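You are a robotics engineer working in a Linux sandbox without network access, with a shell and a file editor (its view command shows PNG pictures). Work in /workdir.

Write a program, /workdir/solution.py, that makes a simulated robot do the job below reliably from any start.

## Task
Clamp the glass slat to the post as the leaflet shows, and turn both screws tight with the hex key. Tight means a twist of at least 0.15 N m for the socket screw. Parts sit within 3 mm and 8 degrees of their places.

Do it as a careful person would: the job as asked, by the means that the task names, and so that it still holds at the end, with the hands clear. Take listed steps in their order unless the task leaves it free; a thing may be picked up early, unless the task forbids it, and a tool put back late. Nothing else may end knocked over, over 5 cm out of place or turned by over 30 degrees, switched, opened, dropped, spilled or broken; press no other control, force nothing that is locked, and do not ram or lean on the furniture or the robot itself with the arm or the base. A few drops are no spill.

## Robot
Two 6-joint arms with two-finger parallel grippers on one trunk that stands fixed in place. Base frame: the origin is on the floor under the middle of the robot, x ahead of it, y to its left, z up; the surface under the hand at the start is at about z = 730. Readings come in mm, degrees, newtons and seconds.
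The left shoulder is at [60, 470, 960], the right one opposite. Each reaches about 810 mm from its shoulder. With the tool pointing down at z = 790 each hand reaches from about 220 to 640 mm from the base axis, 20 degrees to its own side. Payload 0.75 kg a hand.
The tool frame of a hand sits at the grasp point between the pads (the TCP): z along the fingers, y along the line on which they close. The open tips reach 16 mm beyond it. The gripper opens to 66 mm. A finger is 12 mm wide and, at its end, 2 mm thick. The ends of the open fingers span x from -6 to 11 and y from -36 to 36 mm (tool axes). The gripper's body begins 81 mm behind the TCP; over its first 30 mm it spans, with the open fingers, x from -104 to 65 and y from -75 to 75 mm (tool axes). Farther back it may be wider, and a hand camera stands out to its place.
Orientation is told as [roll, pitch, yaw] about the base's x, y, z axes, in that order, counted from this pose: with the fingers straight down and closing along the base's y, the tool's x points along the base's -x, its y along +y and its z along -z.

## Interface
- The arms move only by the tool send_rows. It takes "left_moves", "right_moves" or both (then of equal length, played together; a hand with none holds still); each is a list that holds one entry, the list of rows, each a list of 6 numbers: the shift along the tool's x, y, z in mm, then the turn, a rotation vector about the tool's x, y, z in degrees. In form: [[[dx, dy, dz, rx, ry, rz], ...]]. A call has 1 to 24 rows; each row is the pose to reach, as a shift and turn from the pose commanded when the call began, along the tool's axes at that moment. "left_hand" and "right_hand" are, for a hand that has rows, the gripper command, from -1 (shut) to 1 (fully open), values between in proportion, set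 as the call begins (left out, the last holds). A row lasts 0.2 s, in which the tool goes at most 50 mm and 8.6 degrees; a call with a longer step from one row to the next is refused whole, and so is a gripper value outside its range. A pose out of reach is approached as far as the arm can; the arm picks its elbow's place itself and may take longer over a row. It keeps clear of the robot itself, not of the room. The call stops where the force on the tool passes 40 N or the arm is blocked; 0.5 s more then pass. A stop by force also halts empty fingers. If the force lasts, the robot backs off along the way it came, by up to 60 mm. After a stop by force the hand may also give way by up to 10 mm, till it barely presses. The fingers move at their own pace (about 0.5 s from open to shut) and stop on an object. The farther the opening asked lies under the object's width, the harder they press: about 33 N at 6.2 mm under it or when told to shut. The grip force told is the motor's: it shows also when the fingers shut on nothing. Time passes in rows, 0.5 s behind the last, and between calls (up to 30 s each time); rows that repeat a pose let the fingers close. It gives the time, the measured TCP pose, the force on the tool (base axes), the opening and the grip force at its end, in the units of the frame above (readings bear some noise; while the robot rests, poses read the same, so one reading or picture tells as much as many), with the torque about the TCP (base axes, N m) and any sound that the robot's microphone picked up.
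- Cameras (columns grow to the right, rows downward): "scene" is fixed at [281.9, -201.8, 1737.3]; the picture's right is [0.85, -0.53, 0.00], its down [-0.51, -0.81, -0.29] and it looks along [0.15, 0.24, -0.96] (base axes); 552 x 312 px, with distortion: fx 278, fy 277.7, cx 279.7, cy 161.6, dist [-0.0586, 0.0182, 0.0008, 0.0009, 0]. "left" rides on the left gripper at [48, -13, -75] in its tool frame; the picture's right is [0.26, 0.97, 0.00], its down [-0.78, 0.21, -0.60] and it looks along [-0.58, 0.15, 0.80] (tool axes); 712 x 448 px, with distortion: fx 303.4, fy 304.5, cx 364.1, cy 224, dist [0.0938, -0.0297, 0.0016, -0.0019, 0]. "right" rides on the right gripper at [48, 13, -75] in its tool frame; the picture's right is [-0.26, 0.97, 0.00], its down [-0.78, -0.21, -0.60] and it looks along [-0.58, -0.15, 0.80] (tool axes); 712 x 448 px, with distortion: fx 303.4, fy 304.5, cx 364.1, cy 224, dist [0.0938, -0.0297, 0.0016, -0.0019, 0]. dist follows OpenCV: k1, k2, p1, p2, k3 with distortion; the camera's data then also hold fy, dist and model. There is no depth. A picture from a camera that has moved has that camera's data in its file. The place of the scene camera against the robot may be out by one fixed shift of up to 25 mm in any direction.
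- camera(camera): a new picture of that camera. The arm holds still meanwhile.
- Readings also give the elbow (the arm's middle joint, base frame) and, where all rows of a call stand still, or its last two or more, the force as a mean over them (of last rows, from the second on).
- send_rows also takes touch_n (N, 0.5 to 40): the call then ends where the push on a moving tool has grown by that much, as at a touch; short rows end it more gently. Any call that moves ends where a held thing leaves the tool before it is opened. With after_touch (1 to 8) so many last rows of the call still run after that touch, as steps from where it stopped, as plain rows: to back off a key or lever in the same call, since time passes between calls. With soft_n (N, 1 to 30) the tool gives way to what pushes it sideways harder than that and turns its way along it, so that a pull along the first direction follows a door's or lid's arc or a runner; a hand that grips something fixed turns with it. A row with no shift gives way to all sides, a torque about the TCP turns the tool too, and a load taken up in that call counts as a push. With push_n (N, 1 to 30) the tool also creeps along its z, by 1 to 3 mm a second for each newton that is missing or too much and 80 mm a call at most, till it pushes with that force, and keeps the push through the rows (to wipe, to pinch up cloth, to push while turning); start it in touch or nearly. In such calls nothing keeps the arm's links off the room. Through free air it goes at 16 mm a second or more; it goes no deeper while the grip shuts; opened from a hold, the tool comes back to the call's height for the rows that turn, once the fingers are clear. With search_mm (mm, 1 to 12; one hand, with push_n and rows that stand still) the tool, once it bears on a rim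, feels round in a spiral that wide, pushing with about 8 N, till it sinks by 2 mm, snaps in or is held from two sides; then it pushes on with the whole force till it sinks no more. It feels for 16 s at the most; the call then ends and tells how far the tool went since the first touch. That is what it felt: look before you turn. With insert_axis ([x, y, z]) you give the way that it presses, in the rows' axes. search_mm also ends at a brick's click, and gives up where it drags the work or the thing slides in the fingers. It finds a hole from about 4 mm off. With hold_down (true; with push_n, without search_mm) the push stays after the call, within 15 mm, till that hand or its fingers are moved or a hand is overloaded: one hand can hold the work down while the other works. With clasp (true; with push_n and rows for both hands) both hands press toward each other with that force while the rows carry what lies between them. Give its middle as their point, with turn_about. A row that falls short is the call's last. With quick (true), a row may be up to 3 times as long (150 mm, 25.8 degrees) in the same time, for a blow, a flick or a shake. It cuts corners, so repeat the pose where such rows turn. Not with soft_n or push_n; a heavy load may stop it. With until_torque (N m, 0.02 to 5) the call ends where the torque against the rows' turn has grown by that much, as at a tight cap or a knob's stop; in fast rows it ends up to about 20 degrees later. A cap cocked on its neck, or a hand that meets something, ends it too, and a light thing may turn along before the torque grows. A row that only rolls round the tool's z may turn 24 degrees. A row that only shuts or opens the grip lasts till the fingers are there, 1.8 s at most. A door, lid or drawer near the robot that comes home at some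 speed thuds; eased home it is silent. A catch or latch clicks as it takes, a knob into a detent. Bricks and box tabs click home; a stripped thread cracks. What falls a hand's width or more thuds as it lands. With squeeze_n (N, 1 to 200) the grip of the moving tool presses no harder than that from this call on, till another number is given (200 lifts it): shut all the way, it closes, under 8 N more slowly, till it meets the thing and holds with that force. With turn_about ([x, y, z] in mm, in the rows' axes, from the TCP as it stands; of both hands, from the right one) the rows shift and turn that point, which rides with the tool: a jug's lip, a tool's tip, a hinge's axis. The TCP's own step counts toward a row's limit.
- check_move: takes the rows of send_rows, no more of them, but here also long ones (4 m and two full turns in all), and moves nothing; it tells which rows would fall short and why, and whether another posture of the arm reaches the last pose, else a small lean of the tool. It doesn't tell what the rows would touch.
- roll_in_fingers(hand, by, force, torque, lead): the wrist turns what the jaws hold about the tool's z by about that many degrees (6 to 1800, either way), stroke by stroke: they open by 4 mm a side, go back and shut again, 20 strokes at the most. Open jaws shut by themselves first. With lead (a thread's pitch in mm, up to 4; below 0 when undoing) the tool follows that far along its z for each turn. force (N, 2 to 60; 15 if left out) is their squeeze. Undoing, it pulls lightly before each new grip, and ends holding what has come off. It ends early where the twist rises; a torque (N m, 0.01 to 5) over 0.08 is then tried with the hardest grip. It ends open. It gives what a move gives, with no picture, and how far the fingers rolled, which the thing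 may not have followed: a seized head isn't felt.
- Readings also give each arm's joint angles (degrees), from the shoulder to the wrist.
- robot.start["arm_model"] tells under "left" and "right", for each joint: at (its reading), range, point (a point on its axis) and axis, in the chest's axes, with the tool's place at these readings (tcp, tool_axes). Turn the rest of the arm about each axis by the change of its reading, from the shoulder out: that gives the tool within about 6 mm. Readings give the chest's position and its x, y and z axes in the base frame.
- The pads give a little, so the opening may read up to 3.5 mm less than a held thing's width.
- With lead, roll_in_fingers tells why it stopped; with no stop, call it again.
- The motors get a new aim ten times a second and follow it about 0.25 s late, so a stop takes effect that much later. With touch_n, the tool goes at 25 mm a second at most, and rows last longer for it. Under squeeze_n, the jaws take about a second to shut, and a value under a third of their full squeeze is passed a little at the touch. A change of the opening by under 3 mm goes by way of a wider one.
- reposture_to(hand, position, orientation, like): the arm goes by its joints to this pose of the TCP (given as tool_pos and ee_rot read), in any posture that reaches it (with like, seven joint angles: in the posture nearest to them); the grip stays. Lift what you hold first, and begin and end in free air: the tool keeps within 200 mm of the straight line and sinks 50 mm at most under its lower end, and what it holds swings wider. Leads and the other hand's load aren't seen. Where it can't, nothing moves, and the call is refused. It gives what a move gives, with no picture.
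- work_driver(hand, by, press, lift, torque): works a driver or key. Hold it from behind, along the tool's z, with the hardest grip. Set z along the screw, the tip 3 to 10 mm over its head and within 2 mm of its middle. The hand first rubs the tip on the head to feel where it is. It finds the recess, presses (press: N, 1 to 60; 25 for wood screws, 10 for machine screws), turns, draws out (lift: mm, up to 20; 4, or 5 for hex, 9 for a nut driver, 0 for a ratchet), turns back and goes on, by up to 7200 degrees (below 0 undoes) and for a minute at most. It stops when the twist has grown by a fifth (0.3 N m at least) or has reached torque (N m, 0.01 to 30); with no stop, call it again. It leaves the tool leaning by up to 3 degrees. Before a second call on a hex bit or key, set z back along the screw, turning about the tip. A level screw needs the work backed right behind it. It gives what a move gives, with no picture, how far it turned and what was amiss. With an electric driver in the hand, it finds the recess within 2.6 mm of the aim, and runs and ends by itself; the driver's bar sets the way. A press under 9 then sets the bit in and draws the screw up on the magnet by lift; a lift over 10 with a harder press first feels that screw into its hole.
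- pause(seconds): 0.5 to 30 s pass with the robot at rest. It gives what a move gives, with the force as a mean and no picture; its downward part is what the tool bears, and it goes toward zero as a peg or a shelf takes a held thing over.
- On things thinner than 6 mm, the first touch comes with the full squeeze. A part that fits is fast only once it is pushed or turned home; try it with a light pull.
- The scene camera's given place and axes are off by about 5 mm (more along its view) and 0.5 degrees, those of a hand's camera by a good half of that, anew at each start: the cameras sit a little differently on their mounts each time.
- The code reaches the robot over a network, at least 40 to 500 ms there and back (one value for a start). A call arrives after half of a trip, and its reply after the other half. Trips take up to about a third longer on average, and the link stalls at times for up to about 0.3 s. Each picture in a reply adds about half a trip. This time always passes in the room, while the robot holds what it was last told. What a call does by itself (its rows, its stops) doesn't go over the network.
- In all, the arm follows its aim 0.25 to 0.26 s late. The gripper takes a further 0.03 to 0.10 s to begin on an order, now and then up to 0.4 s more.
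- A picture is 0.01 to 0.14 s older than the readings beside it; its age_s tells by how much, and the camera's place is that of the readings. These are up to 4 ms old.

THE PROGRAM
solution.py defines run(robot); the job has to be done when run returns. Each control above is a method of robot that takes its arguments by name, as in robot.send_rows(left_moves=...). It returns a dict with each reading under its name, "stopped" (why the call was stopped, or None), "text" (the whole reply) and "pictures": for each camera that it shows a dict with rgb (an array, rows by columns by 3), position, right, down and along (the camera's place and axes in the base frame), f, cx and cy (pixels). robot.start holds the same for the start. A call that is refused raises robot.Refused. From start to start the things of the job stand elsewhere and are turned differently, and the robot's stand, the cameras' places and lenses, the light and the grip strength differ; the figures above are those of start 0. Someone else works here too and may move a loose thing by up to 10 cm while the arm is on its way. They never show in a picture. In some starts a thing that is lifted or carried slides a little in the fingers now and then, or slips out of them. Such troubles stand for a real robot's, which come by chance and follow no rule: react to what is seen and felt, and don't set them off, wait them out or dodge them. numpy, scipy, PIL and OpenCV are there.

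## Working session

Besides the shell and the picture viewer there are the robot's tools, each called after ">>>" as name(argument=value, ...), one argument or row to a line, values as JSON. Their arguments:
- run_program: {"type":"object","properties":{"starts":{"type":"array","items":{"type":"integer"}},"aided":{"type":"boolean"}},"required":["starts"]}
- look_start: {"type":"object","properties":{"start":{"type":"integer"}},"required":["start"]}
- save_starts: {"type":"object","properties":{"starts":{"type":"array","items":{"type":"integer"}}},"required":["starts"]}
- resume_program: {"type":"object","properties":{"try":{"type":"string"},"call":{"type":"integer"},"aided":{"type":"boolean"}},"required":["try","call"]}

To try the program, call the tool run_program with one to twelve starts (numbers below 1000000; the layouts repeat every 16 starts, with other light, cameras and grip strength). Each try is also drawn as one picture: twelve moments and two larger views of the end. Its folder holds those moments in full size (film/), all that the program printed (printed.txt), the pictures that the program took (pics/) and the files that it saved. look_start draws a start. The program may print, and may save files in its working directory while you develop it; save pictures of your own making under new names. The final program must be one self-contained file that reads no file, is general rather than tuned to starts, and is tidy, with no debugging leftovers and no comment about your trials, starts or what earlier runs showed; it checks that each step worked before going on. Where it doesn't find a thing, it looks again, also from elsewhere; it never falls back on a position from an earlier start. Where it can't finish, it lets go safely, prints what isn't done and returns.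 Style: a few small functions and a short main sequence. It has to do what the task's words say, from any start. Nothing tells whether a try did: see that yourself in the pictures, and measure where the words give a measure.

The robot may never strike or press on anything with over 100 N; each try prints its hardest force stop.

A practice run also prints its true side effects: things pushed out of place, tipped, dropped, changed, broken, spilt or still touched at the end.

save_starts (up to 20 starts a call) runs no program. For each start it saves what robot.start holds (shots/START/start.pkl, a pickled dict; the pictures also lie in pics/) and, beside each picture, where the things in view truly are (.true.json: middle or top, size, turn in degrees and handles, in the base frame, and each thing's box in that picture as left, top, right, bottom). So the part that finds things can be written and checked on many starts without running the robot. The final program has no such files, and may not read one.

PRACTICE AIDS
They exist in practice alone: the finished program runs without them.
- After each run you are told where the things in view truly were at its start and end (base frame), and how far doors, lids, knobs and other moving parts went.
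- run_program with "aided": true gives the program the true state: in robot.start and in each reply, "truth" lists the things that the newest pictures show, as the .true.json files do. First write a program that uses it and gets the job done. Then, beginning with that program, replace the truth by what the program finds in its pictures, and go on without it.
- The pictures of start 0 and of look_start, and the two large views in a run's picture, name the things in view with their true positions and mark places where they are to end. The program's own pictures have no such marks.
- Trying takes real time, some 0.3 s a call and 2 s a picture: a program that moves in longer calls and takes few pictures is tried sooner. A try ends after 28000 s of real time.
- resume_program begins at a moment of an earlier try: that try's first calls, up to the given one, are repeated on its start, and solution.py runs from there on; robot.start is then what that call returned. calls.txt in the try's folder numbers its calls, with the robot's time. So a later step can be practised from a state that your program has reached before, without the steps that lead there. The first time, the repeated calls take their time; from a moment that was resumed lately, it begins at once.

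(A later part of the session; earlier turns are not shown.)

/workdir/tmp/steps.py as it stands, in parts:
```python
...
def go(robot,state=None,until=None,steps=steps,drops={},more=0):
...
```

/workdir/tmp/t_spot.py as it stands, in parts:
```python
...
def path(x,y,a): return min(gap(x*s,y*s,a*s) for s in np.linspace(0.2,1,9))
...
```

```bash
cd /workdir; cat src/h_board.py src/i_job.py; cat tmp/steps.py src/devtools.py
```

```text
from g_handle import *

# ---------------------------------------------------------------- sliding the board


def station(bench):
    """The jig's pose, with the least slide of the board, at which the left hand reaches all from straight above."""
    for y in range(250, 420, 5):
        goal = flat(502, y, BOARD)
        if bench.left.strain(hand_at(carry(goal @ inv(bench.board), bench.stand.place[:3, 3]) + (0, 0, 138), 0)) < -12:
            return goal
    raise Trouble("there is no place for the board within reach")


def board_hold(bench, arm, holds, motion):
    """The handiest (fixed part of the board, grip, width) by which to make the motion, or None."""
    options = [(np.inf, None)]
    for hold in holds:
        points = bench.crowd(hold)
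        for point, yaw, width in hold.grips:
            for lean in (0, 10, 20):
                grip = hand_at(point, yaw, lean)
                if arm.strain(motion @ hold.place @ grip) < -5:
                    cost = ease(bench, arm, hold.place @ grip, width, 18, points) + lean - width / 2 + 40 * hold.misses
                    options.append((cost, (hold, grip, width)))
    return min(options, key=lambda one: one[0])[1]


def shortfalls(arms, goals):
    """The level shifts of both hands, at the distance that the board keeps them, that best meet their goals."""
    misses = np.array([arm.miss(goal)[:3] for arm, goal in zip(arms, goals)]) * (1, 1, 0)
    apart = unit((goals[0] - goals[1])[:3, 3] * (1, 1, 0))
    return misses - np.outer((misses - misses.mean(0)) @ apart, apart)


def haul(arms, ends):
    """Pull both hands, which hold the board, to their ends, too gently to tip the pins that stand on it."""
    way, apart = unit(shortfalls(arms, ends).sum(0)), unit((ends[0] - ends[1])[:3, 3] * (1, 1, 0))
    arms[0].load, arms[1].load = 10 * way - 3 * Z, 13 * way
    for stretch in (30, 60, *[105] * 9):
        misses, pulls = shortfalls(arms, ends), [arm.load @ apart for arm in arms]
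        rest, most = misses.mean(0) @ way, 0.42 * arms[1].squeeze
        if rest < 1 or any(arm.width < arm.span - 3 for arm in arms):
            return
        for arm in arms:                                    # the right hand pulls by friction alone
            arm.load = arm.load + arm.sign * (pulls[1] - np.clip(0.55 * sum(pulls), -most, most)) * apart
        dbg("slide", *misses, [arm.load for arm in arms], [arm.width for arm in arms], [arm.force for arm in arms], most)  #DBG
        share = min(stretch, rest - 20) / rest if rest > 40 else 1
        goals = [moved(end, share * miss - arm.miss(end)[:3] * (1, 1, 0)) for arm, end, miss in zip(arms, ends, misses)]
        try:
            drive({arm: arm.route(goal, pace=5) for arm, goal in zip(arms, goals)}, pace=6)
        except Mishap:
            continue
        for arm, miss, press in zip(arms, shortfalls(arms, goals), (5, 2)):
            arm.load = arm.load + 0.6 * miss + 0.6 * (arm.force[2] - press) * Z


def legs(bench, motion):
    """The motion in stages: a short one gets a run-up, and the board first draws back from under a cover on its edge."""
    start, end = bench.jig.place[:3, 3], (motion @ bench.jig.place)[:3, 3]
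    if np.linalg.norm(end - start) < 30:
        return [flat(0, 40 * np.sign(150 - end[1]), 0) @ motion, motion]
    if end[0] < start[0] - 30 and any(cover.place is None or carry(inv(bench.board), cover.middle)[0] > 122
                                      for cover in bench.covers):
        return [flat(end[0] - start[0], 0, 0), motion]
    return [motion]


def between_hands(bench):
    """A level frame midway between the fingertips of both hands."""
    left, right = (carry(arm.tool, TIP) for arm in bench.arms)
    return flat(*(left + right)[:2] / 2, 0, bearing(right, left))


def drag_board(bench, motion):
    """Take hold of the board with both hands and move it so."""
    for arm, holds in zip(bench.arms, (bench.ridges, [bench.rack])):
        way = board_hold(bench, arm, holds, motion)
        if way is None:
            raise Trouble(f"the {arm.side} hand finds no hold on the board")
        way[0].misses += 1
        reach_for(bench, arm, *way)
        close_on(arm, way[0], way[2])
        way[0].misses -= 1
    before, places = between_hands(bench), [arm.cargo.place for arm in bench.arms]
    for ends in [[leg @ arm.tool for arm in bench.arms] for leg in legs(bench, motion)]:
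        haul(bench.arms, ends)
    motion = between_hands(bench) @ inv(before)
    bench.shift(motion)
    for arm, place in zip(bench.arms, places):
        arm.hold(arm.cargo, motion @ place)


def slide_board(bench, goal, leeway):
    """Slide the board, with all that is on it, until the jig is within leeway of goal."""
    for attempt in range(5):
        with suppress(Mishap):
            if attempt:
                bench.find(bench.rack)
            drag_board(bench, goal @ inv(bench.jig.place))
        empty_hands(bench)
        reckoned = bench.jig.place
        for number in (0, 1):
            if not bench.refit(bench.behold(bench.jig.place[:3, 3], 280, number), bench.jig, 4):
                bench.find(bench.jig)
        bench.shift(bench.jig.place @ inv(reckoned), bench.jig)
        dbg("slid", twist(bench.jig.place, goal))  #DBG
        if np.linalg.norm(twist(bench.jig.place, goal) * (1, 1, 0, 0, 0, 2)) < leeway:
            return
    if np.linalg.norm(twist(bench.jig.place, goal)[:2]) > 20:
        raise Trouble("the board does not slide")


def bring_near(bench):
    """Clear a hold on the board of covers, and slide the board before the left arm."""
    goal = station(bench)
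    motion = goal @ inv(bench.jig.place)
    covers = [cover for cover in bench.covers if cover.place is not None]
    for cover in sorted(covers, key=lambda cover: np.linalg.norm((cover.place - bench.ridges[0].place)[:3, 3])):
        if not board_hold(bench, bench.left, bench.ridges, motion):
            persist(bench, cover, relocate, motion)
    slide_board(bench, goal, 14)
    bench.gauge.jigs.append(bench.jig.place)
    bench.gauge.look_round(bench.left, Gauge.NEAR)
    dbg("regauged", twist(bench.jig.place, bench.gauge.jigs[-1]), twist(bench.home, bench.gauge.jigs[0]), bench.left.error)  #DBG
    bench.shift(bench.gauge.jigs[-1] @ inv(bench.jig.place))
    bench.home = bench.gauge.jigs[0]


def slide_home(bench):
    slide_board(bench, bench.home, 3)
    for arm in bench.arms:
        bench.park(arm)
from h_board import *

# ---------------------------------------------------------------- the steps of the leaflet

STROKE = 152                                                # degrees either way that the last joint is turned
TIGHT = 0.3                                                 # N m as read: well over what the task asks


def survey(bench):
    """Gauge the arms by the jig, and find all the things, the tall ones first."""
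    bench.gauge = calibrate(bench.robot, bench.arms)
    bench.home = bench.board = bench.jig.place = bench.gauge.jigs[0]
    for fitting in (bench.rests, *bench.ridges):
        fitting.place = bench.board @ flat(*fitting.haunts[0], 0)
    for thing in (bench.stand, bench.key, bench.rack, bench.post, *bench.pins, *bench.screws, bench.glass, *bench.pads):
        if not bench.spot(thing):
            bench.find(thing)
    for cover in bench.covers:                              # one that hangs over the edge is found once the board is gone
        bench.spot(cover)
    bench.key_turn = yaw_of(inv(bench.board) @ bench.key.place)


def sits_at(thing, goal):
    """Whether the thing is at goal, or at a pose that is the same for it."""
    misses = [carry(T, thing.shape.skin) - carry(goal, thing.shape.skin) for T in thing.turned(thing.place)]
    return any(np.hypot(*miss[:, :2].T).max() < 6 and abs(miss[:, 2].mean()) < 2.5 for miss in misses)


def screw_hole(bench, screw, height):
    """The place that high in the hole for this screw, in the post's frame."""
    return flat(-33, 62 * np.sign(carry(inv(bench.post.place), screw.place[:3, 3])[1]), height)


def find_thread(bench, arm):
    """Wiggle the held screw, and its cover with it, until its end sinks into the mouth of the thread."""
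    spot = arm.held[:3, 3]
    tool = moved(arm.tool, (bench.post.place @ screw_hole(bench, arm.cargo, 20) - arm.cargo.place)[:3, 3])
    for radius in (1.6, 2.4, 3.2):
        bear_down(arm, 0.3)
        wiggle(arm, tool, spot, radius)
        dbg("  thread", arm.miss(tool, spot)[:3], arm.force)  #DBG
        if arm.miss(tool, spot)[2] > 1.5:
            return


def confirm(bench, arm, thing, base, where):
    """Look, from up to three sides, whether the thing has stayed at its place on the base."""
    merits = []
    for number in range(3):
        view = number and bench.behold(thing.place[:3, 3], 150 + thing.shape.radius, number, [arm]) or arm.look()
        bench.refit(view, base, 1.5)
        thing.place, merit = bench.locate(view, thing, base.place @ where, 1.5)
        dbg("refit", thing.name, merit, twist(base.place @ where, thing.place)); snap(view, [(thing.shape, thing.place, bench.screens(thing))], "c")  #DBG
        merits.append(merit * sits_at(thing, base.place @ where))
        if merits[-1] > (0.4 if thing.shape is SCREW else 0.55) or sum(merits) > 1.3:
            dbg("fitted", thing.name, twist(base.place @ where, thing.place))  #DBG
            return
    raise Mishap(f"the {thing.name} is not at its place")


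def fit_part(bench, thing, base, where, mouth, arm=None):
    """Take the thing and seat it on the base, in through a mouth that high."""
    arm = arm or bench.left
    if sits_at(thing, base.place @ where):
        return
    way = plan(bench, arm, thing, thing.turned(base.place @ where), *[STEEP] * thing.fallen)
    if way is None:
        relocate(bench, thing)
        raise Mishap(f"no grip serves to fit the {thing.name}")
    thing.place, grip, goal, width = way
    where = inv(base.place) @ goal
    take(bench, arm, thing, grip, width)
    seat(bench, arm, base, where, mouth)
    if thing.shape is COVER:
        home_in(arm, base.place @ where @ inv(arm.held), 0.7, 3, arm.held[:3, 3], 4, 1)
    if base.shape is COVER:
        find_thread(bench, arm)
        base, where = bench.post, screw_hole(bench, thing, 18.7)
    let_go(bench, arm, 70 if thing is bench.key else 45)
    confirm(bench, arm, thing, base, where)


def stow(bench, screw, hole):
    """Stand the screw in the rack, where it cannot tip over when the board moves."""
    where = flat(0, hole * np.sign(bench.rack.place[1, 1]), 0)
    if not screw.fallen and plan(bench, bench.right, screw, screw.turned(bench.rack.place @ where)):
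        fit_part(bench, screw, bench.rack, where, 11, bench.right)


def wound_back(bench, arm, where, held, angle):
    """The place on the post turned so that, with the held pose there, the arm's last joint is at -angle."""
    return where @ flat(0, 0, 0, angle + arm.solve(bench.post.place @ where @ inv(held))[5])


def run_down(bench, screw, stir):
    """Spin the screw most of the way down with a light grip; with stir, wiggle it first."""
    arm, spot = bench.left, TIP * (0.25, 0, 1)
    grip = hand_at((0, 0, 0), 0, spot=spot)
    where = wound_back(bench, arm, screw_hole(bench, screw, 43), inv(grip), STROKE) @ grip
    bench.travel(arm, raised(bench.post.place @ where, 35), opening=26)
    bench.refit(arm.look(), bench.post, 1)
    tool = bench.post.place @ where
    for stroke in range(4):
        if abs(arm.miss(tool, spot)[2]) > 5:
            arm.move(raised(tool, 14), pace=8)
            home_in(arm, raised(tool, 14), 1.5, 2, spot)
            arm.move(tool, pace=3)
        home_in(arm, tool, 1, 1.3, spot, 5, 3)
        arm.grip(0, squeeze_n=5)
        if stroke == 0 and arm.width < 8:
            raise Mishap("the screw is not in its hole")
        try:
            if stir and stroke < 2:
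                wiggle(arm, tool, spot, 2.5)
            arm.roll(STROKE)
            dbg("  rolled", arm.miss(tool, spot)[:3], arm.width, arm.torque)  #DBG
            arm.grip(26)
        except Mishap:                                      # the fingers have slid off the head
            arm.move(raised(arm.tool, 16), pace=4, opening=26)
        if stroke < 3:
            arm.roll(-STROKE)
    screw.place = bench.post.place @ screw_hole(bench, screw, 16.3)
    arm.move(raised(arm.tool, 40), pace=5)


def fit_screw(bench, screw, cover, stir=False):
    if not sits_at(screw, bench.post.place @ screw_hole(bench, screw, 16.3)):
        fit_part(bench, screw, cover, pose(), 20)
    run_down(bench, screw, stir)


def turn_home(arm):
    """Turn the key on as far as the hand can, and by small steps once it bites; tell whether the screw is tight."""
    try:
        arm.roll(STROKE, 8, until_torque=0.12)
        return False
    except Mishap as stop:
        if "torque" not in str(stop):
            raise
    bear_down(arm, 0.6)
    while arm.q[5] < STROKE + 8 and arm.torque < TIGHT and arm.aim[5] - arm.q[5] < 6:
        arm.roll(arm.aim[5] + 3.5, 2)
        dbg("  t", arm.q[5], arm.aim[5] - arm.q[5], arm.torque, arm.width)  #DBG
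    if arm.torque >= TIGHT:
        print(f"A screw is tight at {arm.torque:.2f} N m.")
    return arm.torque >= TIGHT


def draw_out(arm):
    """Take the twist off the key and lift it out of the screw; where it sticks, go down again and rock it."""
    inside = arm.tool[2, 3]
    for rock in (0, -3, 6, -6):
        for step in range(5):
            if step < 2 - bool(rock) or arm.torque > 0.08:
                arm.roll(min(arm.aim[5], arm.q[5] + 1) - 2, 2)
                dbg("  ease", arm.q[5], arm.torque)  #DBG
        arm.roll(arm.aim[5] + rock, 2)
        arm.move(raised(arm.tool, 16), pace=3)
        dbg("  out", arm.tool[2, 3] - inside, arm.force)  #DBG
        if arm.force[2] > -7:
            return
        arm.move(raised(arm.tool, inside - arm.tool[2, 3]), pace=3)
    raise Mishap("the key sticks in the screw")


def turn_screw(bench, arm, screw):
    """Set the held key in the screw and turn it, stroke by stroke; tell whether it has come tight."""
    for _ in range(8):
        where = wound_back(bench, arm, screw_hole(bench, screw, 42.5), arm.held, -SIDES[-1])
        tool, spot, tight = present(bench, arm, bench.post, where, 15), arm.held[:3, 3], False
        if feel_in(arm, tool, spot, 5.5, 28) > 1.5:
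            if tilt_of(arm.held) < 178.5:                   # right the hand over the screw; the key swivels in the fingers
                upright = hand_at(carry(arm.tool, TIP) - Z, yaw_of(arm.tool) + 180)
                arm.send(arm.route(upright, pace=2) * 2)
            bear_down(arm, 0.5)
            tight = turn_home(arm)
        draw_out(arm)
        if tight:
            return True
    return False


def tighten(bench, key, loose):
    """Turn the loose screws with the key, strike those off that come tight, and put it back."""
    arm = bench.left
    if key.fallen:
        fit_part(bench, key, bench.stand, pose(), 45)
    if not loose and sits_at(key, flat(*bench.stand.place[:3, 3], yaw_of(bench.board) + bench.key_turn)):
        return
    way = plan(bench, arm, key, [bench.screws[0].place @ flat(0, 0, 34, yaw) for yaw in range(0, 360, 15)], [0])
    if way is None:
        raise Trouble("no grip serves to take the key")
    key.place, grip, _, width = way
    bench.refit(bench.behold(bench.stand.middle, 190, 1, [arm]), bench.stand, 3)
    take(bench, arm, key, grip, width, 60, 1.8)
    for screw in list(loose):
        if turn_screw(bench, arm, screw):
            loose.remove(screw)
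    put_back(bench, arm)
    confirm(bench, arm, key, bench.stand, inv(bench.stand.place) @ key.origin)


def tighten_all(bench):
    """Turn both screws tight; one that will not take is started anew by hand."""
    loose = list(bench.screws)
    for attempt in range(4):
        for screw in loose * (attempt == 2):
            persist(bench, screw, fit_screw, bench.covers[bench.screws.index(screw)], True)
        persist(bench, bench.key, tighten, loose)
        if not loose:
            return
    raise Trouble("a screw does not come tight")


def steps(bench):
    """The job as a list of (what, function, its further arguments)."""
    def fit(what, things, base, x, ys, z, mouth):
        return [(what, persist, thing, fit_part, base, flat(x, y, z), mouth) for thing, y in zip(things, ys)]

    return [("find the parts", survey),
            *[("stow a screw", persist, screw, stow, hole) for screw, hole in zip(bench.screws, HOLES)],
            ("bring the board within reach", bring_near),
            *fit("set the post in the jig", [bench.post], bench.jig, 45, [0], 18, 11),
            *fit("put in a pin", bench.pins, bench.post, -62, CLAMPS, 2.5, 7.5),
            *fit("lay a pad", bench.pads, bench.post, -62, CLAMPS, 10, 17.5),
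            *fit("lay the glass", [bench.glass], bench.post, -76.5, [0], 16, 11.5),
            *fit("lay a cover", bench.covers, bench.post, -33, CLAMPS, 20, 3.5),
            *[("put in a screw", persist, screw, fit_screw, cover) for screw, cover in zip(bench.screws, bench.covers)],
            ("turn the screws tight and put the key back", tighten_all),
            ("slide the board back", slide_home)]


def run(robot):
    bench = Bench(robot)
    todo = steps(bench)
    try:
        while todo:
            _, step, *arguments = todo[0]
            step(bench, *arguments)
            todo.pop(0)
    except (Trouble, robot.Refused) as trouble:
        print(f"Stopped: {trouble}. Not done: {'; '.join(what for what, *_ in todo)}.")
        if bench.board is not None:
            empty_hands(bench)
import sys,time,glob,traceback; sys.path[:0]=['/workdir/tmp','/workdir/src']
from i_job import *
from logrobot import Log
NAMES='found stow1 stow2 slid post pin1 pins pad1 pads glass cover1 covers screw1 screws tight home'.split()
def refresh(b):
    """give a pickled bench the current definitions of its things"""
    import f_things
    keep=f_things.Arm
    arms=iter(b.arms); f_things.Arm=lambda *a:next(arms)
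    new=Bench(b.robot); f_things.Arm=keep
    olds=b.things
    news=[t for t in new.things if len(olds)==len(new.things) or t is not new.rests]; new.rests.place=b.board
    for old,t in zip(olds,news): t.place=old.place; t.origin=getattr(old,'origin',None)
    new.gauge=getattr(b,'gauge',None); new.key_turn=getattr(b,'key_turn',0)
    new.board=b.board; new.home=b.home
    for k,v in b.__dict__.items(): new.__dict__.setdefault(k,v)
    b.__dict__=new.__dict__
    for a in b.arms:
        if not hasattr(a,'cargo'): a.cargo,a.held,a.span=None,None,0; a.load=a.load*Z
        if a.cargo: a.cargo=news[olds.index(a.cargo)]
def inject(drops):
    """practice only: open the hand on the way, to try the recovery"""
    import g_handle,i_job,os
    start=int(os.getcwd().split('start')[-1].split('_')[0]) if 'start' in os.getcwd() else 0
    todo=list(drops.get(start,())); rng=np.random.default_rng(start); orig=g_handle.present
    def present(bench,arm,base,where,*a):
        if arm.cargo.name in todo and arm is bench.left:
            todo.remove(arm.cargo.name); goal=base.place@flat(0,0,45)@where@inv(arm.held); mid=arm.tool
            mid[:2,3]+=rng.uniform(.1,1)*(goal-mid)[:2,3]; mid[2,3]=max(mid[2,3],min(goal[2,3],mid[2,3]+70))
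            bench.hop(arm,mid); arm.grip(min(66,arm.width+14)); arm.grip(0); raise Mishap('test drop of '+arm.cargo.name)
        return orig(bench,arm,base,where,*a)
    g_handle.present=i_job.present=present
def crash(): dbg('CRASH',' '.join(l.strip().split('/')[-1].replace('", line','') for l in traceback.format_exc().split('\n') if 'File' in l)[-250:],traceback.format_exc().split('\n')[-2])
def go(robot,state=None,until=None,steps=steps,drops={},more=0):
    try:
        inject(drops)
        if state:
            path=glob.glob('/workdir/runs/'+state+'.pkl')[0]; n,done=path[:-4].split('_')[-2:]
            robot=Log(robot,int(n)); b=robot.load(path); refresh(b); first=NAMES.index(done)+1
        else: robot=Log(robot); b=Bench(robot); first=0
        for name,(what,f,*args) in list(zip(NAMES,steps(b)))[first:]:
            try: f(b,*args)
            except Exception:
                if more==0 or name in('found','slid','post') or robot.calls>950: raise
                more-=1; crash(); empty_hands(b)
            mark(name,b)
            if name==until or robot.calls>1250: break
    except Exception: crash()
    dbg('cpu',time.process_time())
def _logged(s,*a):
    if 'torque grew' not in str(a[0]): dbg('MISHAP',str(a[0]).replace('; the commanded pose is now the measured one',''))
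    Exception.__init__(s,*a)
Mishap.__init__=_logged
import numpy as np,cv2,pickle,os
np.set_printoptions(suppress=True,precision=1,linewidth=220)
ON=[False]; ROBOT=[None]; N=[0]
def dbg(*a):
    if not ON[0]: return
    r=ROBOT[0]
    with open('dbg.txt','a') as f: print(f'[{r.calls}]' if r else '',*[round(float(x),2) if isinstance(x,(float,np.floating)) else x for x in a],file=f)
def snap(v,items,name=''):
    if not ON[0]: return
    from dev import draw
    r=ROBOT[0]; n=r.calls if r else N[0]; N[0]+=1
    cv2.imwrite(f'v{n:04d}{name}.jpg',draw(v,items,2,gamma=.6)[...,::-1],[1,80])
def mark(name,state):
    if not ON[0]: return
    r=ROBOT[0]; dbg('MARK',name); r.save(name,state)
```

```bash
cd /workdir; cat tmp/hm4.py; cat tmp/mkheld.py | head -50; cat tmp/dry.py | head -40; cat tmp/st.py
```

```text
from hm import *
import g_handle
class A: pass
class B:
    def screens(s,t): return s.o
def setup(e,T):
    a=A(); a.tool=e['tool']; a.width=a.span=12.8; th=Thing('screw',SCREW,is_dark,period=0); th.place=T; a.cargo=th; a.held=inv(a.tool)@T
    def hold(t,T): t.place=T; a.held=inv(a.tool)@T
    a.hold=hold; b=B(); b.o=others(e); b.post=th; return b,a,th
g_handle.snap=lambda *a:0
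def one(i):
    e=D[i]; v=prep(e); out=[]
    b,a,th=setup(e,e['tool']@held); check_hold(b,a,v,1.5); T1=th.place; out.append(tilt_of(T1))
    check_hold(b,a,v,.3); out.append(tilt_of(th.place))
    piv=e['tool']@pose(TIP-(0,0,5.5))
    for p in(-20,20):
        b,a,th=setup(e,piv@pose((0,0,0),turn(Y,p))@inv(piv)@T1); check_hold(b,a,v,1.5); out.append(tilt_of(th.place))
    b,a,th=setup(e,moved(T1,(.7,-.5,.5))); check_hold(b,a,v,.3); out.append(tilt_of(th.place))
    return out
if __name__=='__main__':
    idx=[i for i,e in enumerate(D) if e['kind']=='hold']
    with Pool(2) as p: R=np.array(p.map(one,idx))
    t=np.array([D[i]['t']['tilt'] for i in idx]); err=abs(R-t[:,None])
    for k in range(R.shape[1]): print(k,np.percentile(err[:,k],[50,75,90,97]),(err[:,k]>4).sum(),err[:,k].max())
    for i,r,tt in zip(idx,R,t):
        if abs(r-tt).max()>4: print(D[i]['s'],D[i]['n'],tt,r)
from views import *
import os
out=[]
for run in map(int,sys.argv[1].split(',')):
  for d in sorted(glob.glob('/workdir/runs/%03d_start*'%run)):
    s=d.split('start')[1]; calls={}; what=None
    st=glob.glob(d+'/state_*_covers.pkl')
    if not st: continue
    first=int(st[0].split('state_')[1][:4])
    for l in open(d+'/dbg.txt'):
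        w=l.replace('[',' ').replace(']',' ').split()
        if len(w)<3 or not w[0].isdigit() or int(w[0])<first: continue
        if w[1]=='reach': what=w[2]
        if what=='screw' and w[1] in('gripped','hold'): calls[int(w[0])]=w[1]
        if w[1]=='fitted' and w[2]=='screw': calls[int(w[0])]='fitted'
    for n,b,a,v,tr in views(run,s,st[0][len('/workdir/runs/'):-4],calls):
        c=[t for t in tr or [] if 'screw' in t['name']]
        if not c: continue
        t=min(c,key=lambda t:np.linalg.norm(t['centre']-a.tool[:3,3]))
        v.rgb=v.rgb.astype(np.uint8); del v.tone
        out.append(dict(run=run,s=s,n=n,kind=calls[n],v=v,tool=a.tool,width=a.width,t=t,things={k:[o.place for o in b.things if o.name==k] for k in('cover','post','rack','glass','screw')}))
pickle.dump(out,open('held.pk','wb')); print(len(out))
import sys,pickle,time; sys.path[:0]=['/workdir/tmp','/workdir/src']
from layouts import truth
from i_job import *
import g_handle,h_board,i_job
np.set_printoptions(suppress=True,precision=0,linewidth=200)
class R: pass
def make(s):
    r=R(); r.start=pickle.load(open(f'/workdir/shots/{s}/start.pkl','rb')); b=Bench(r); T=truth(s)
    by=lambda n:[t for t in T if n in t['name']]
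    j=by('jig')[0]; b.home=b.board=b.jig.place=flat(*j['centre'][:2],BOARD,j['yaw']+90)
    for t in (*b.ridges,b.rack,b.stand,b.rests): t.place=b.board@flat(*t.haunts[0],0)
    k=by('hex key')[0]; b.key.place=flat(*k['centre'][:2],BOARD,k['yaw']+90)
    p=by('clamp post')[0]; b.post.place=flat(*p['centre'][:2],BOARD,p['yaw']+90)@flat(29,0,0)
    g=by('glass')[0]; b.glass.place=flat(*g['centre'][:2],BOARD+12,g['yaw']+90)
    for th,t in zip(b.pins,by('safety pin')): th.place=flat(*t['centre'][:2],BOARD)
    for th,t in zip(b.screws,by('screw')): th.place=flat(*t['centre'][:2],BOARD)
    for th,t in zip(b.pads,by('rubber pad')): th.place=flat(*t['centre'][:2],BOARD+8,t['yaw']+90)
    for th,t in zip(b.covers,by('cover')): th.place=flat(*t['centre'][:2],t['centre'][2]-9,t['yaw']+90)@flat(16.5,0,0)@th.rest
    b.gauge=R(); b.gauge.jigs=[b.home]; b.gauge.look_round=lambda *a:0; b.surveyed=True
    return b
def lean(grip): return round(tilt_of(grip@pose((0,0,0),DOWN)))
if __name__=='__main__':
  def take(b,arm,th,grip,w,*a): out.append(f'take({arm.side[0]},{th.name},{th.place[:2,3]},lean {lean(grip)} w{w})'); arm.cargo=th
  def set_down(b,arm,goal): out.append(f'->{goal[:2,3]}'); arm.cargo.place=goal; arm.cargo=None
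  g_handle.take=take; g_handle.set_down=set_down
  def slide_board(b,goal,l):
    m=goal@inv(b.jig.place)
    for arm,holds in zip(b.arms,(b.ridges,[b.rack])):
        w=board_hold(b,arm,holds,m); out.append(f'{arm.side[0]}:{w and lean(w[1])}')
    b.shift(m); out.append(f'jig{goal[:2,3]}')
  h_board.slide_board=slide_board
  for s in map(int,sys.argv[1:]):
    b=make(s); out=[]; t0=time.time()
    if any(t.place is None for t in b.things): print(s,'missing',[t.name for t in b.things if t.place is None]); continue
    try:
        for sc,h in zip(b.screws,HOLES):
            way=plan(b,b.right,sc,sc.turned(b.rack.place@flat(0,h,0))); out.append('stow:%s'%(way and lean(way[1])))
            if way: sc.place=way[2]
        bring_near(b)
        for c in b.covers:
import sys,re,glob
# st.py RUN [starts]: one line per part
run=int(sys.argv[1]); 
for d in sorted(glob.glob('/workdir/runs/%03d_start*'%run),key=lambda d:int(d.split('start')[1])):
    if sys.argv[2:] and d.split('start')[1] not in sys.argv[2:]: continue
    out=[];cur=''; last={}
    for l in open(d+'/dbg.txt'):
        w=l.replace('[',' ').replace(']',' ').split()
        if len(w)<2: continue
        k=w[1]
        if k=='gripped': cur+='g%d'%(100*float(w[2]))
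        elif k=='hold': h='%d'%(100*max(float(w[3]),float(w[4])))+('!' if float(w[4])>float(w[3]) else ''); cur+=' h'+h
        elif k=="refit":
            if w[3]=="stand": w.pop(3)
            last[w[2]]=float(w[3])
            if cur.endswith(tuple('0123456789!')) and cur.split()[-1].startswith('h'): cur+='/%d'%(100*float(w[3]))
        elif k=='feel': cur+='f' if cur.endswith('f') else ' f'
        elif k=='home': cur=re.sub(r' =\S+$','',cur)+' =%.1f'%-float(w[4])
        elif k=='thread': cur+=' t%.1f'%float(w[4])
        elif k=='rolled': cur+='r'
        elif k=='gauge': cur+=' G%.0f'%float(w[2])
        elif k=='t': cur=re.sub(r' T\S+$','',cur)+' T%.2f'%float(w[4])
        elif k=='fitted': cur+=' ok%d(%.0f,%.0f,%.0f)'%(100*last[w[2]],*map(float,w[3:6]))
        elif k in('MISHAP','CRASH'): cur+=' <%s %s>'%(w[0],' '.join(w[2:])[-45:])
        elif k=='MARK': out.append(f'{w[2]}@{w[0]}:{cur}'); cur=''
    print('##',d.split('start')[1],' | '.join(out+[cur]))
```

```bash
cd /workdir; time python3 tmp/dry.py 0 3 2>&1 | tail -20
```

```text
0 stow:0 stow:0 l:0 r:0 jig[502. 365.] pad:16 key l:0 r:0 jig[533.  10.] 2.4
3 stow:0 stow:0 l:0 r:0 jig[502. 365.] take(l,cover,[740. 285.],lean 28 w44) ->[347. 244.] take(l,cover,[471. 750.],lean 8 w44) ->[512. 577.] key l:0 r:0 jig[583.  10.] 7.9
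real	0m11.843s
user	0m11.447s
sys	0m0.107s
```

```bash
cd /workdir; cat > solution.py <<'E'
import sys; sys.path[:0]=['/workdir/tmp','/workdir/src']
from steps import *
def run(robot): go(robot, more=2)
E
rm -rf bak/c6; cp -r src bak/c6
```

```text
(no output)
```

>>> run_program(
  starts=[56,52,69,70,71,72,73,74,75,76,77,78],
  aided=true,
)

```text
start 56: the program ran to its end; ended at 2140 s after 1067 calls; force stops 0; side effects: none; picture: runs/046_start56/film.png
truly, at the start (base frame, mm): clamp post middle [402.0, 10.0, 762.0], turned -90.0 degrees; glass slat middle [458.0, 225.0, 758.0], turned 0.0 degrees; safety pin middle [519.0, -203.0, 754.0], turned 146.0 degrees; rubber pad middle [388.0, 325.0, 753.0], turned -90.0 degrees; clamp cover middle [658.0, 323.0, 751.0], turned 136.0 degrees; rubber pad middle [458.0, 325.0, 753.0], turned -90.0 degrees; clamp cover middle [663.0, 229.0, 751.0], turned 54.0 degrees; socket screw middle [322.0, -277.0, 759.0], turned 16.0 degrees; hex key middle [573.0, -240.0, 796.0], turned -90.0 degrees; cream job board middle [513.0, 10.0, 758.0], turned -90.0 degrees; clamping jig middle [583.0, 10.0, 759.0], turned -90.0 degrees
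truly, at the end (base frame, mm): clamp post middle [599.0, 10.0, 780.0], turned -90.0 degrees; glass slat middle [551.0, 10.0, 780.0], turned -91.0 degrees; clamp cover middle [579.0, 71.0, 790.0], turned -90.0 degrees; clamp cover middle [579.0, -53.0, 790.0], turned -91.0 degrees; socket screw middle [595.0, 72.0, 791.0], turned 89.0 degrees; socket screw middle [595.0, -52.0, 791.0], turned 48.0 degrees; hex key middle [581.0, -243.0, 796.0], turned -88.0 degrees; cloth middle [602.0, -561.0, 741.0]
A screw is tight at 0.37 N m.
A screw is tight at 0.30 N m.

start 52: the program ran to its end; ended at 1540 s after 844 calls; force stops 0; side effects: none; picture: runs/046_start52/film.png
truly, at the start (base frame, mm): clamp post middle [383.0, -74.0, 762.0], turned -100.0 degrees; glass slat middle [458.0, 125.0, 758.0], turned 0.0 degrees; safety pin middle [369.0, -286.0, 754.0], turned 47.0 degrees; rubber pad middle [388.0, 225.0, 753.0], turned -90.0 degrees; clamp cover middle [522.0, 218.0, 752.0], turned -99.0 degrees; safety pin middle [416.0, -264.0, 754.0], turned 46.0 degrees; rubber pad middle [458.0, 225.0, 753.0], turned -90.0 degrees; clamp cover middle [659.0, 297.0, 751.0], turned 52.0 degrees; socket screw middle [351.0, -375.0, 759.0], turned 18.0 degrees; socket screw middle [323.0, -336.0, 759.0], turned 103.0 degrees; hex key middle [573.0, -340.0, 796.0], turned -90.0 degrees; cream job board middle [513.0, -90.0, 758.0], turned -90.0 degrees; clamping jig middle [583.0, -90.0, 759.0], turned -90.0 degrees
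truly, at the end (base frame, mm): clamp post middle [597.0, -88.0, 780.0], turned -90.0 degrees; glass slat middle [548.0, -90.0, 780.0], turned -90.0 degrees; clamp cover middle [575.0, -26.0, 790.0], turned -85.0 degrees; clamp cover middle [576.0, -152.0, 790.0], turned -89.0 degrees; hex key middle [574.0, -339.0, 796.0], turned -91.0 degrees; cloth middle [602.0, -661.0, 741.0]
A screw is tight at 0.36 N m.
A screw is tight at 0.31 N m.

start 69: the program ran to its end; ended at 1371 s after 809 calls; force stops 0; side effects: none; picture: runs/046_start69/film.png
truly, at the start (base frame, mm): clamp post middle [402.0, 10.0, 762.0], turned -90.0 degrees; glass slat middle [458.0, 225.0, 758.0], turned 0.0 degrees; safety pin middle [321.0, -347.0, 754.0], turned 115.0 degrees; rubber pad middle [388.0, 325.0, 753.0], turned -90.0 degrees; clamp cover middle [627.0, 222.0, 751.0], turned -153.0 degrees; safety pin middle [416.0, -208.0, 754.0], turned -9.0 degrees; rubber pad middle [458.0, 325.0, 753.0], turned -90.0 degrees; clamp cover middle [628.0, 391.0, 751.0], turned -78.0 degrees; socket screw middle [358.0, -321.0, 759.0], turned -4.0 degrees; socket screw middle [479.0, -298.0, 759.0], turned 38.0 degrees; hex key middle [573.0, -240.0, 796.0], turned -90.0 degrees; cream job board middle [513.0, 10.0, 758.0], turned -90.0 degrees; clamping jig middle [583.0, 10.0, 759.0], turned -90.0 degrees
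truly, at the end (base frame, mm): clamp post middle [597.0, 13.0, 780.0], turned -90.0 degrees; glass slat middle [548.0, 13.0, 780.0], turned -90.0 degrees; clamp cover middle [576.0, 76.0, 790.0], turned -90.0 degrees; clamp cover middle [575.0, -50.0, 790.0], turned -91.0 degrees; socket screw middle [594.0, 75.0, 791.0], turned 17.0 degrees; socket screw middle [593.0, -49.0, 791.0], turned 82.0 degrees; hex key middle [572.0, -240.0, 796.0], turned -91.0 degrees; cloth middle [602.0, -561.0, 741.0]
A screw is tight at 0.38 N m.
A screw is tight at 0.33 N m.

start 70: the program ran to its end; ended at 1581 s after 873 calls; force stops 0; side effects: none; picture: runs/046_start70/film.png
truly, at the start (base frame, mm): clamp post middle [398.0, -5.0, 762.0], turned 76.0 degrees; glass slat middle [458.0, 275.0, 758.0], turned 0.0 degrees; rubber pad middle [388.0, 375.0, 753.0], turned -90.0 degrees; clamp cover middle [392.0, 457.0, 751.0], turned 131.0 degrees; rubber pad middle [458.0, 375.0, 753.0], turned -90.0 degrees; clamp cover middle [678.0, 450.0, 751.0], turned -3.0 degrees; socket screw middle [494.0, -147.0, 759.0], turned -88.0 degrees; socket screw middle [336.0, -203.0, 759.0], turned -131.0 degrees; hex key middle [573.0, -190.0, 796.0], turned -90.0 degrees; cream job board middle [513.0, 60.0, 758.0], turned -90.0 degrees; clamping jig middle [583.0, 60.0, 759.0], turned -90.0 degrees
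truly, at the end (base frame, mm): clamp post middle [599.0, 61.0, 780.0], turned -90.0 degrees; glass slat middle [550.0, 59.0, 780.0], turned -90.0 degrees; clamp cover middle [578.0, 122.0, 790.0], turned -89.0 degrees; clamp cover middle [577.0, -3.0, 790.0], turned -88.0 degrees; socket screw middle [595.0, -1.0, 791.0], turned -36.0 degrees; socket screw middle [595.0, 123.0, 791.0], turned -64.0 degrees; cloth middle [602.0, -511.0, 741.0]; hex key middle [575.0, -188.0, 796.0], turned -90.0 degrees
Setback with the cover: no grip serves to fit the cover.
A screw is tight at 0.32 N m.
A screw is tight at 0.31 N m.

start 71: the program ran to its end; ended at 1906 s after 968 calls; force stops 1, the hardest at 40 N; side effects: none; picture: runs/046_start71/film.png
truly, at the start (base frame, mm): clamp post middle [352.0, -40.0, 762.0], turned -90.0 degrees; glass slat middle [408.0, 175.0, 758.0], turned 0.0 degrees; safety pin middle [385.0, -275.0, 754.0], turned 104.0 degrees; rubber pad middle [338.0, 275.0, 753.0], turned -90.0 degrees; clamp cover middle [632.0, 197.0, 751.0], turned 116.0 degrees; safety pin middle [281.0, -393.0, 754.0], turned 111.0 degrees; rubber pad middle [408.0, 275.0, 753.0], turned -90.0 degrees; clamp cover middle [396.0, 358.0, 751.0], turned -168.0 degrees; socket screw middle [431.0, -271.0, 759.0], turned 95.0 degrees; socket screw middle [357.0, -203.0, 759.0], turned -86.0 degrees; hex key middle [523.0, -290.0, 796.0], turned -90.0 degrees; cream job board middle [463.0, -40.0, 758.0], turned -90.0 degrees; clamping jig middle [533.0, -40.0, 759.0], turned -90.0 degrees
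truly, at the end (base frame, mm): clamp post middle [548.0, -37.0, 780.0], turned -90.0 degrees; glass slat middle [499.0, -38.0, 780.0], turned -89.0 degrees; clamp cover middle [527.0, -99.0, 790.0], turned -86.0 degrees; clamp cover middle [526.0, 24.0, 790.0], turned -85.0 degrees; hex key middle [510.0, -288.0, 796.0], turned -94.0 degrees; cloth middle [552.0, -611.0, 741.0]
A screw is tight at 0.33 N m.
A screw is tight at 0.40 N m.

start 72: the program ran to its end; ended at 1431 s after 840 calls; force stops 0; side effects: none; picture: runs/046_start72/film.png
truly, at the start (base frame, mm): clamp post middle [402.0, 10.0, 762.0], turned -90.0 degrees; glass slat middle [458.0, 225.0, 758.0], turned 0.0 degrees; safety pin middle [519.0, -203.0, 754.0], turned 146.0 degrees; rubber pad middle [388.0, 325.0, 753.0], turned -90.0 degrees; clamp cover middle [658.0, 323.0, 751.0], turned 136.0 degrees; rubber pad middle [458.0, 325.0, 753.0], turned -90.0 degrees; clamp cover middle [663.0, 229.0, 751.0], turned 54.0 degrees; socket screw middle [322.0, -277.0, 759.0], turned 16.0 degrees; socket screw middle [471.0, -346.0, 759.0], turned -20.0 degrees; cream job board middle [513.0, 10.0, 758.0], turned -90.0 degrees; hex key middle [573.0, -240.0, 796.0], turned -90.0 degrees; clamping jig middle [583.0, 10.0, 759.0], turned -90.0 degrees
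truly, at the end (base frame, mm): clamp post middle [601.0, 9.0, 780.0], turned -90.0 degrees; glass slat middle [552.0, 10.0, 780.0], turned -91.0 degrees; clamp cover middle [579.0, 70.0, 790.0], turned -91.0 degrees; clamp cover middle [579.0, -54.0, 790.0], turned -90.0 degrees; socket screw middle [597.0, 71.0, 791.0], turned 94.0 degrees; socket screw middle [596.0, -53.0, 791.0], turned -43.0 degrees; hex key middle [576.0, -241.0, 796.0], turned -90.0 degrees; cloth middle [602.0, -561.0, 741.0]
A screw is tight at 0.37 N m.
A screw is tight at 0.31 N m.

start 73: the program ran to its end; ended at 1682 s after 834 calls; force stops 0; side effects: none; picture: runs/046_start73/film.png
truly, at the start (base frame, mm): clamp post middle [417.0, -74.0, 762.0], turned 83.0 degrees; glass slat middle [458.0, 175.0, 758.0], turned 0.0 degrees; safety pin middle [478.0, -217.0, 754.0], turned -13.0 degrees; rubber pad middle [388.0, 275.0, 753.0], turned -90.0 degrees; clamp cover middle [600.0, 342.0, 751.0], turned -112.0 degrees; rubber pad middle [458.0, 275.0, 753.0], turned -90.0 degrees; clamp cover middle [730.0, 238.0, 746.0], turned 62.0 degrees; socket screw middle [426.0, -228.0, 759.0], turned 36.0 degrees; socket screw middle [451.0, -377.0, 759.0], turned 17.0 degrees; hex key middle [573.0, -290.0, 796.0], turned -90.0 degrees; cream job board middle [513.0, -40.0, 758.0], turned -90.0 degrees; clamping jig middle [583.0, -40.0, 759.0], turned -90.0 degrees
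truly, at the end (base frame, mm): clamp post middle [600.0, -39.0, 780.0], turned -90.0 degrees; glass slat middle [550.0, -38.0, 780.0], turned -90.0 degrees; clamp cover middle [578.0, -100.0, 790.0], turned -90.0 degrees; clamp cover middle [578.0, 23.0, 790.0], turned -86.0 degrees; socket screw middle [596.0, 23.0, 791.0], turned 121.0 degrees; hex key middle [575.0, -289.0, 796.0], turned -89.0 degrees; cloth middle [602.0, -611.0, 741.0]
Setback with the post: stopped in row 7 (left hand): the held thing left the tool; the commanded pose is now the measured one.
Setback with the cover: no grip serves to fit the cover.
A screw is tight at 0.32 N m.
A screw is tight at 0.33 N m.

start 74: the program ran to its end; ended at 1437 s after 817 calls; force stops 0; side effects: none; picture: runs/046_start74/film.png
truly, at the start (base frame, mm): clamp post middle [352.0, -40.0, 762.0], turned -90.0 degrees; glass slat middle [408.0, 175.0, 758.0], turned 0.0 degrees; safety pin middle [376.0, -267.0, 754.0], turned 46.0 degrees; rubber pad middle [338.0, 275.0, 753.0], turned -90.0 degrees; clamp cover middle [532.0, 373.0, 751.0], turned 39.0 degrees; safety pin middle [462.0, -207.0, 754.0], turned 1.0 degrees; rubber pad middle [408.0, 275.0, 753.0], turned -90.0 degrees; clamp cover middle [582.0, 216.0, 751.0], turned 57.0 degrees; socket screw middle [300.0, -341.0, 759.0], turned 178.0 degrees; socket screw middle [393.0, -372.0, 759.0], turned 131.0 degrees; hex key middle [523.0, -290.0, 796.0], turned -90.0 degrees; cream job board middle [463.0, -40.0, 758.0], turned -90.0 degrees; clamping jig middle [533.0, -40.0, 759.0], turned -90.0 degrees
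truly, at the end (base frame, mm): clamp post middle [548.0, -39.0, 780.0], turned -90.0 degrees; glass slat middle [499.0, -39.0, 780.0], turned -91.0 degrees; clamp cover middle [527.0, 23.0, 790.0], turned -91.0 degrees; clamp cover middle [526.0, -100.0, 790.0], turned -91.0 degrees; socket screw middle [544.0, -101.0, 791.0], turned 132.0 degrees; hex key middle [525.0, -288.0, 796.0], turned -87.0 degrees; cloth middle [552.0, -611.0, 741.0]
A screw is tight at 0.31 N m.
A screw is tight at 0.54 N m.

start 75: the program ran to its end; ended at 1434 s after 834 calls; force stops 0; side effects: none; picture: runs/046_start75/film.png
truly, at the start (base frame, mm): clamp post middle [402.0, -90.0, 762.0], turned -90.0 degrees; glass slat middle [458.0, 125.0, 758.0], turned 0.0 degrees; safety pin middle [477.0, -117.0, 754.0], turned 166.0 degrees; rubber pad middle [388.0, 225.0, 753.0], turned -90.0 degrees; clamp cover middle [700.0, 221.0, 751.0], turned 120.0 degrees; safety pin middle [470.0, -454.0, 754.0], turned 10.0 degrees; rubber pad middle [458.0, 225.0, 753.0], turned -90.0 degrees; clamp cover middle [661.0, 106.0, 751.0], turned -169.0 degrees; socket screw middle [348.0, -302.0, 759.0], turned 12.0 degrees; socket screw middle [490.0, -326.0, 759.0], turned 137.0 degrees; cream job board middle [513.0, -90.0, 758.0], turned -90.0 degrees; clamping jig middle [583.0, -90.0, 759.0], turned -90.0 degrees; hex key middle [573.0, -340.0, 796.0], turned -90.0 degrees
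truly, at the end (base frame, mm): clamp post middle [598.0, -88.0, 780.0], turned -90.0 degrees; glass slat middle [549.0, -87.0, 780.0], turned -89.0 degrees; clamp cover middle [577.0, -149.0, 790.0], turned -89.0 degrees; clamp cover middle [577.0, -26.0, 790.0], turned -89.0 degrees; socket screw middle [594.0, -26.0, 791.0], turned 50.0 degrees; hex key middle [572.0, -336.0, 796.0], turned -95.0 degrees; cloth middle [602.0, -661.0, 741.0]
A screw is tight at 0.30 N m.
A screw is tight at 0.48 N m.

start 76: the program ran to its end; ended at 1875 s after 1058 calls; force stops 0; side effects: none; picture: runs/046_start76/film.png
truly, at the start (base frame, mm): clamp post middle [413.0, -38.0, 762.0], turned 86.0 degrees; glass slat middle [458.0, 125.0, 758.0], turned 0.0 degrees; safety pin middle [333.0, -111.0, 754.0], turned -5.0 degrees; rubber pad middle [388.0, 225.0, 753.0], turned -90.0 degrees; clamp cover middle [716.0, 206.0, 749.0], turned 80.0 degrees; safety pin middle [397.0, -442.0, 754.0], turned 96.0 degrees; rubber pad middle [458.0, 225.0, 753.0], turned -90.0 degrees; clamp cover middle [685.0, 304.0, 751.0], turned 63.0 degrees; socket screw middle [467.0, -417.0, 759.0], turned 28.0 degrees; socket screw middle [364.0, -306.0, 759.0], turned -176.0 degrees; cream job board middle [513.0, -90.0, 758.0], turned -90.0 degrees; hex key middle [573.0, -340.0, 796.0], turned -90.0 degrees; clamping jig middle [583.0, -90.0, 759.0], turned -90.0 degrees
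truly, at the end (base frame, mm): clamp post middle [599.0, -89.0, 780.0], turned -91.0 degrees; glass slat middle [550.0, -90.0, 780.0], turned -91.0 degrees; clamp cover middle [578.0, -27.0, 790.0], turned -86.0 degrees; clamp cover middle [577.0, -151.0, 790.0], turned -86.0 degrees; socket screw middle [596.0, -27.0, 791.0], turned -59.0 degrees; hex key middle [572.0, -338.0, 796.0], turned -90.0 degrees; cloth middle [602.0, -661.0, 741.0]
Setback with the cover: stopped in row 8 (left hand): the held thing left the tool; the commanded pose is now the measured one.
Setback with the cover: no grip serves to fit the cover.
A screw is tight at 0.39 N m.
A screw is tight at 0.40 N m.

start 77: the program ran to its end; ended at 4 s after 2 calls; force stops 0; side effects: none; picture: runs/046_start77/film.png
truly, at the start (base frame, mm): clamp post middle [402.0, -40.0, 762.0], turned -90.0 degrees; glass slat middle [458.0, 175.0, 758.0], turned 0.0 degrees; safety pin middle [443.0, -310.0, 754.0], turned -169.0 degrees; rubber pad middle [388.0, 275.0, 753.0], turned -90.0 degrees; clamp cover middle [676.0, 247.0, 751.0], turned 161.0 degrees; safety pin middle [434.0, -340.0, 754.0], turned -13.0 degrees; rubber pad middle [458.0, 275.0, 753.0], turned -90.0 degrees; clamp cover middle [691.0, 350.0, 751.0], turned 81.0 degrees; socket screw middle [490.0, -364.0, 759.0], turned 52.0 degrees; socket screw middle [388.0, -401.0, 759.0], turned 139.0 degrees; hex key middle [573.0, -290.0, 796.0], turned -90.0 degrees; cream job board middle [513.0, -40.0, 758.0], turned -90.0 degrees; clamping jig middle [583.0, -40.0, 759.0], turned -90.0 degrees
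truly, at the end (base frame, mm): clamp post middle [402.0, -40.0, 762.0], turned -90.0 degrees; glass slat middle [458.0, 175.0, 758.0], turned 0.0 degrees; rubber pad middle [388.0, 275.0, 753.0], turned -90.0 degrees; clamp cover middle [676.0, 247.0, 751.0], turned 161.0 degrees; rubber pad middle [458.0, 275.0, 753.0], turned -90.0 degrees; clamp cover middle [691.0, 350.0, 751.0], turned 81.0 degrees; socket screw middle [490.0, -364.0, 759.0], turned 52.0 degrees; socket screw middle [388.0, -401.0, 759.0], turned 139.0 degrees; hex key middle [573.0, -290.0, 796.0], turned -90.0 degrees; cloth middle [602.0, -611.0, 741.0]

start 78: the program ran to its end; ended at 1455 s after 815 calls; force stops 0; side effects: none; picture: runs/046_start78/film.png
truly, at the start (base frame, mm): clamp post middle [402.0, 10.0, 762.0], turned -90.0 degrees; glass slat middle [458.0, 225.0, 758.0], turned 0.0 degrees; safety pin middle [323.0, -87.0, 754.0], turned 62.0 degrees; rubber pad middle [388.0, 325.0, 753.0], turned -90.0 degrees; clamp cover middle [655.0, 256.0, 751.0], turned 12.0 degrees; rubber pad middle [458.0, 325.0, 753.0], turned -90.0 degrees; clamp cover middle [647.0, 350.0, 751.0], turned 57.0 degrees; socket screw middle [409.0, -256.0, 759.0], turned -143.0 degrees; socket screw middle [331.0, -370.0, 759.0], turned -113.0 degrees; hex key middle [573.0, -240.0, 796.0], turned -90.0 degrees; cream job board middle [513.0, 10.0, 758.0], turned -90.0 degrees; clamping jig middle [583.0, 10.0, 759.0], turned -90.0 degrees
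truly, at the end (base frame, mm): clamp post middle [597.0, 14.0, 780.0], turned -90.0 degrees; glass slat middle [548.0, 12.0, 780.0], turned -90.0 degrees; clamp cover middle [576.0, 75.0, 790.0], turned -90.0 degrees; clamp cover middle [576.0, -50.0, 790.0], turned -86.0 degrees; socket screw middle [593.0, -48.0, 791.0], turned -99.0 degrees; socket screw middle [594.0, 76.0, 791.0], turned -25.0 degrees; hex key middle [572.0, -235.0, 796.0], turned -90.0 degrees; cloth middle [602.0, -561.0, 741.0]
A screw is tight at 0.36 N m.
A screw is tight at 0.36 N m.
```

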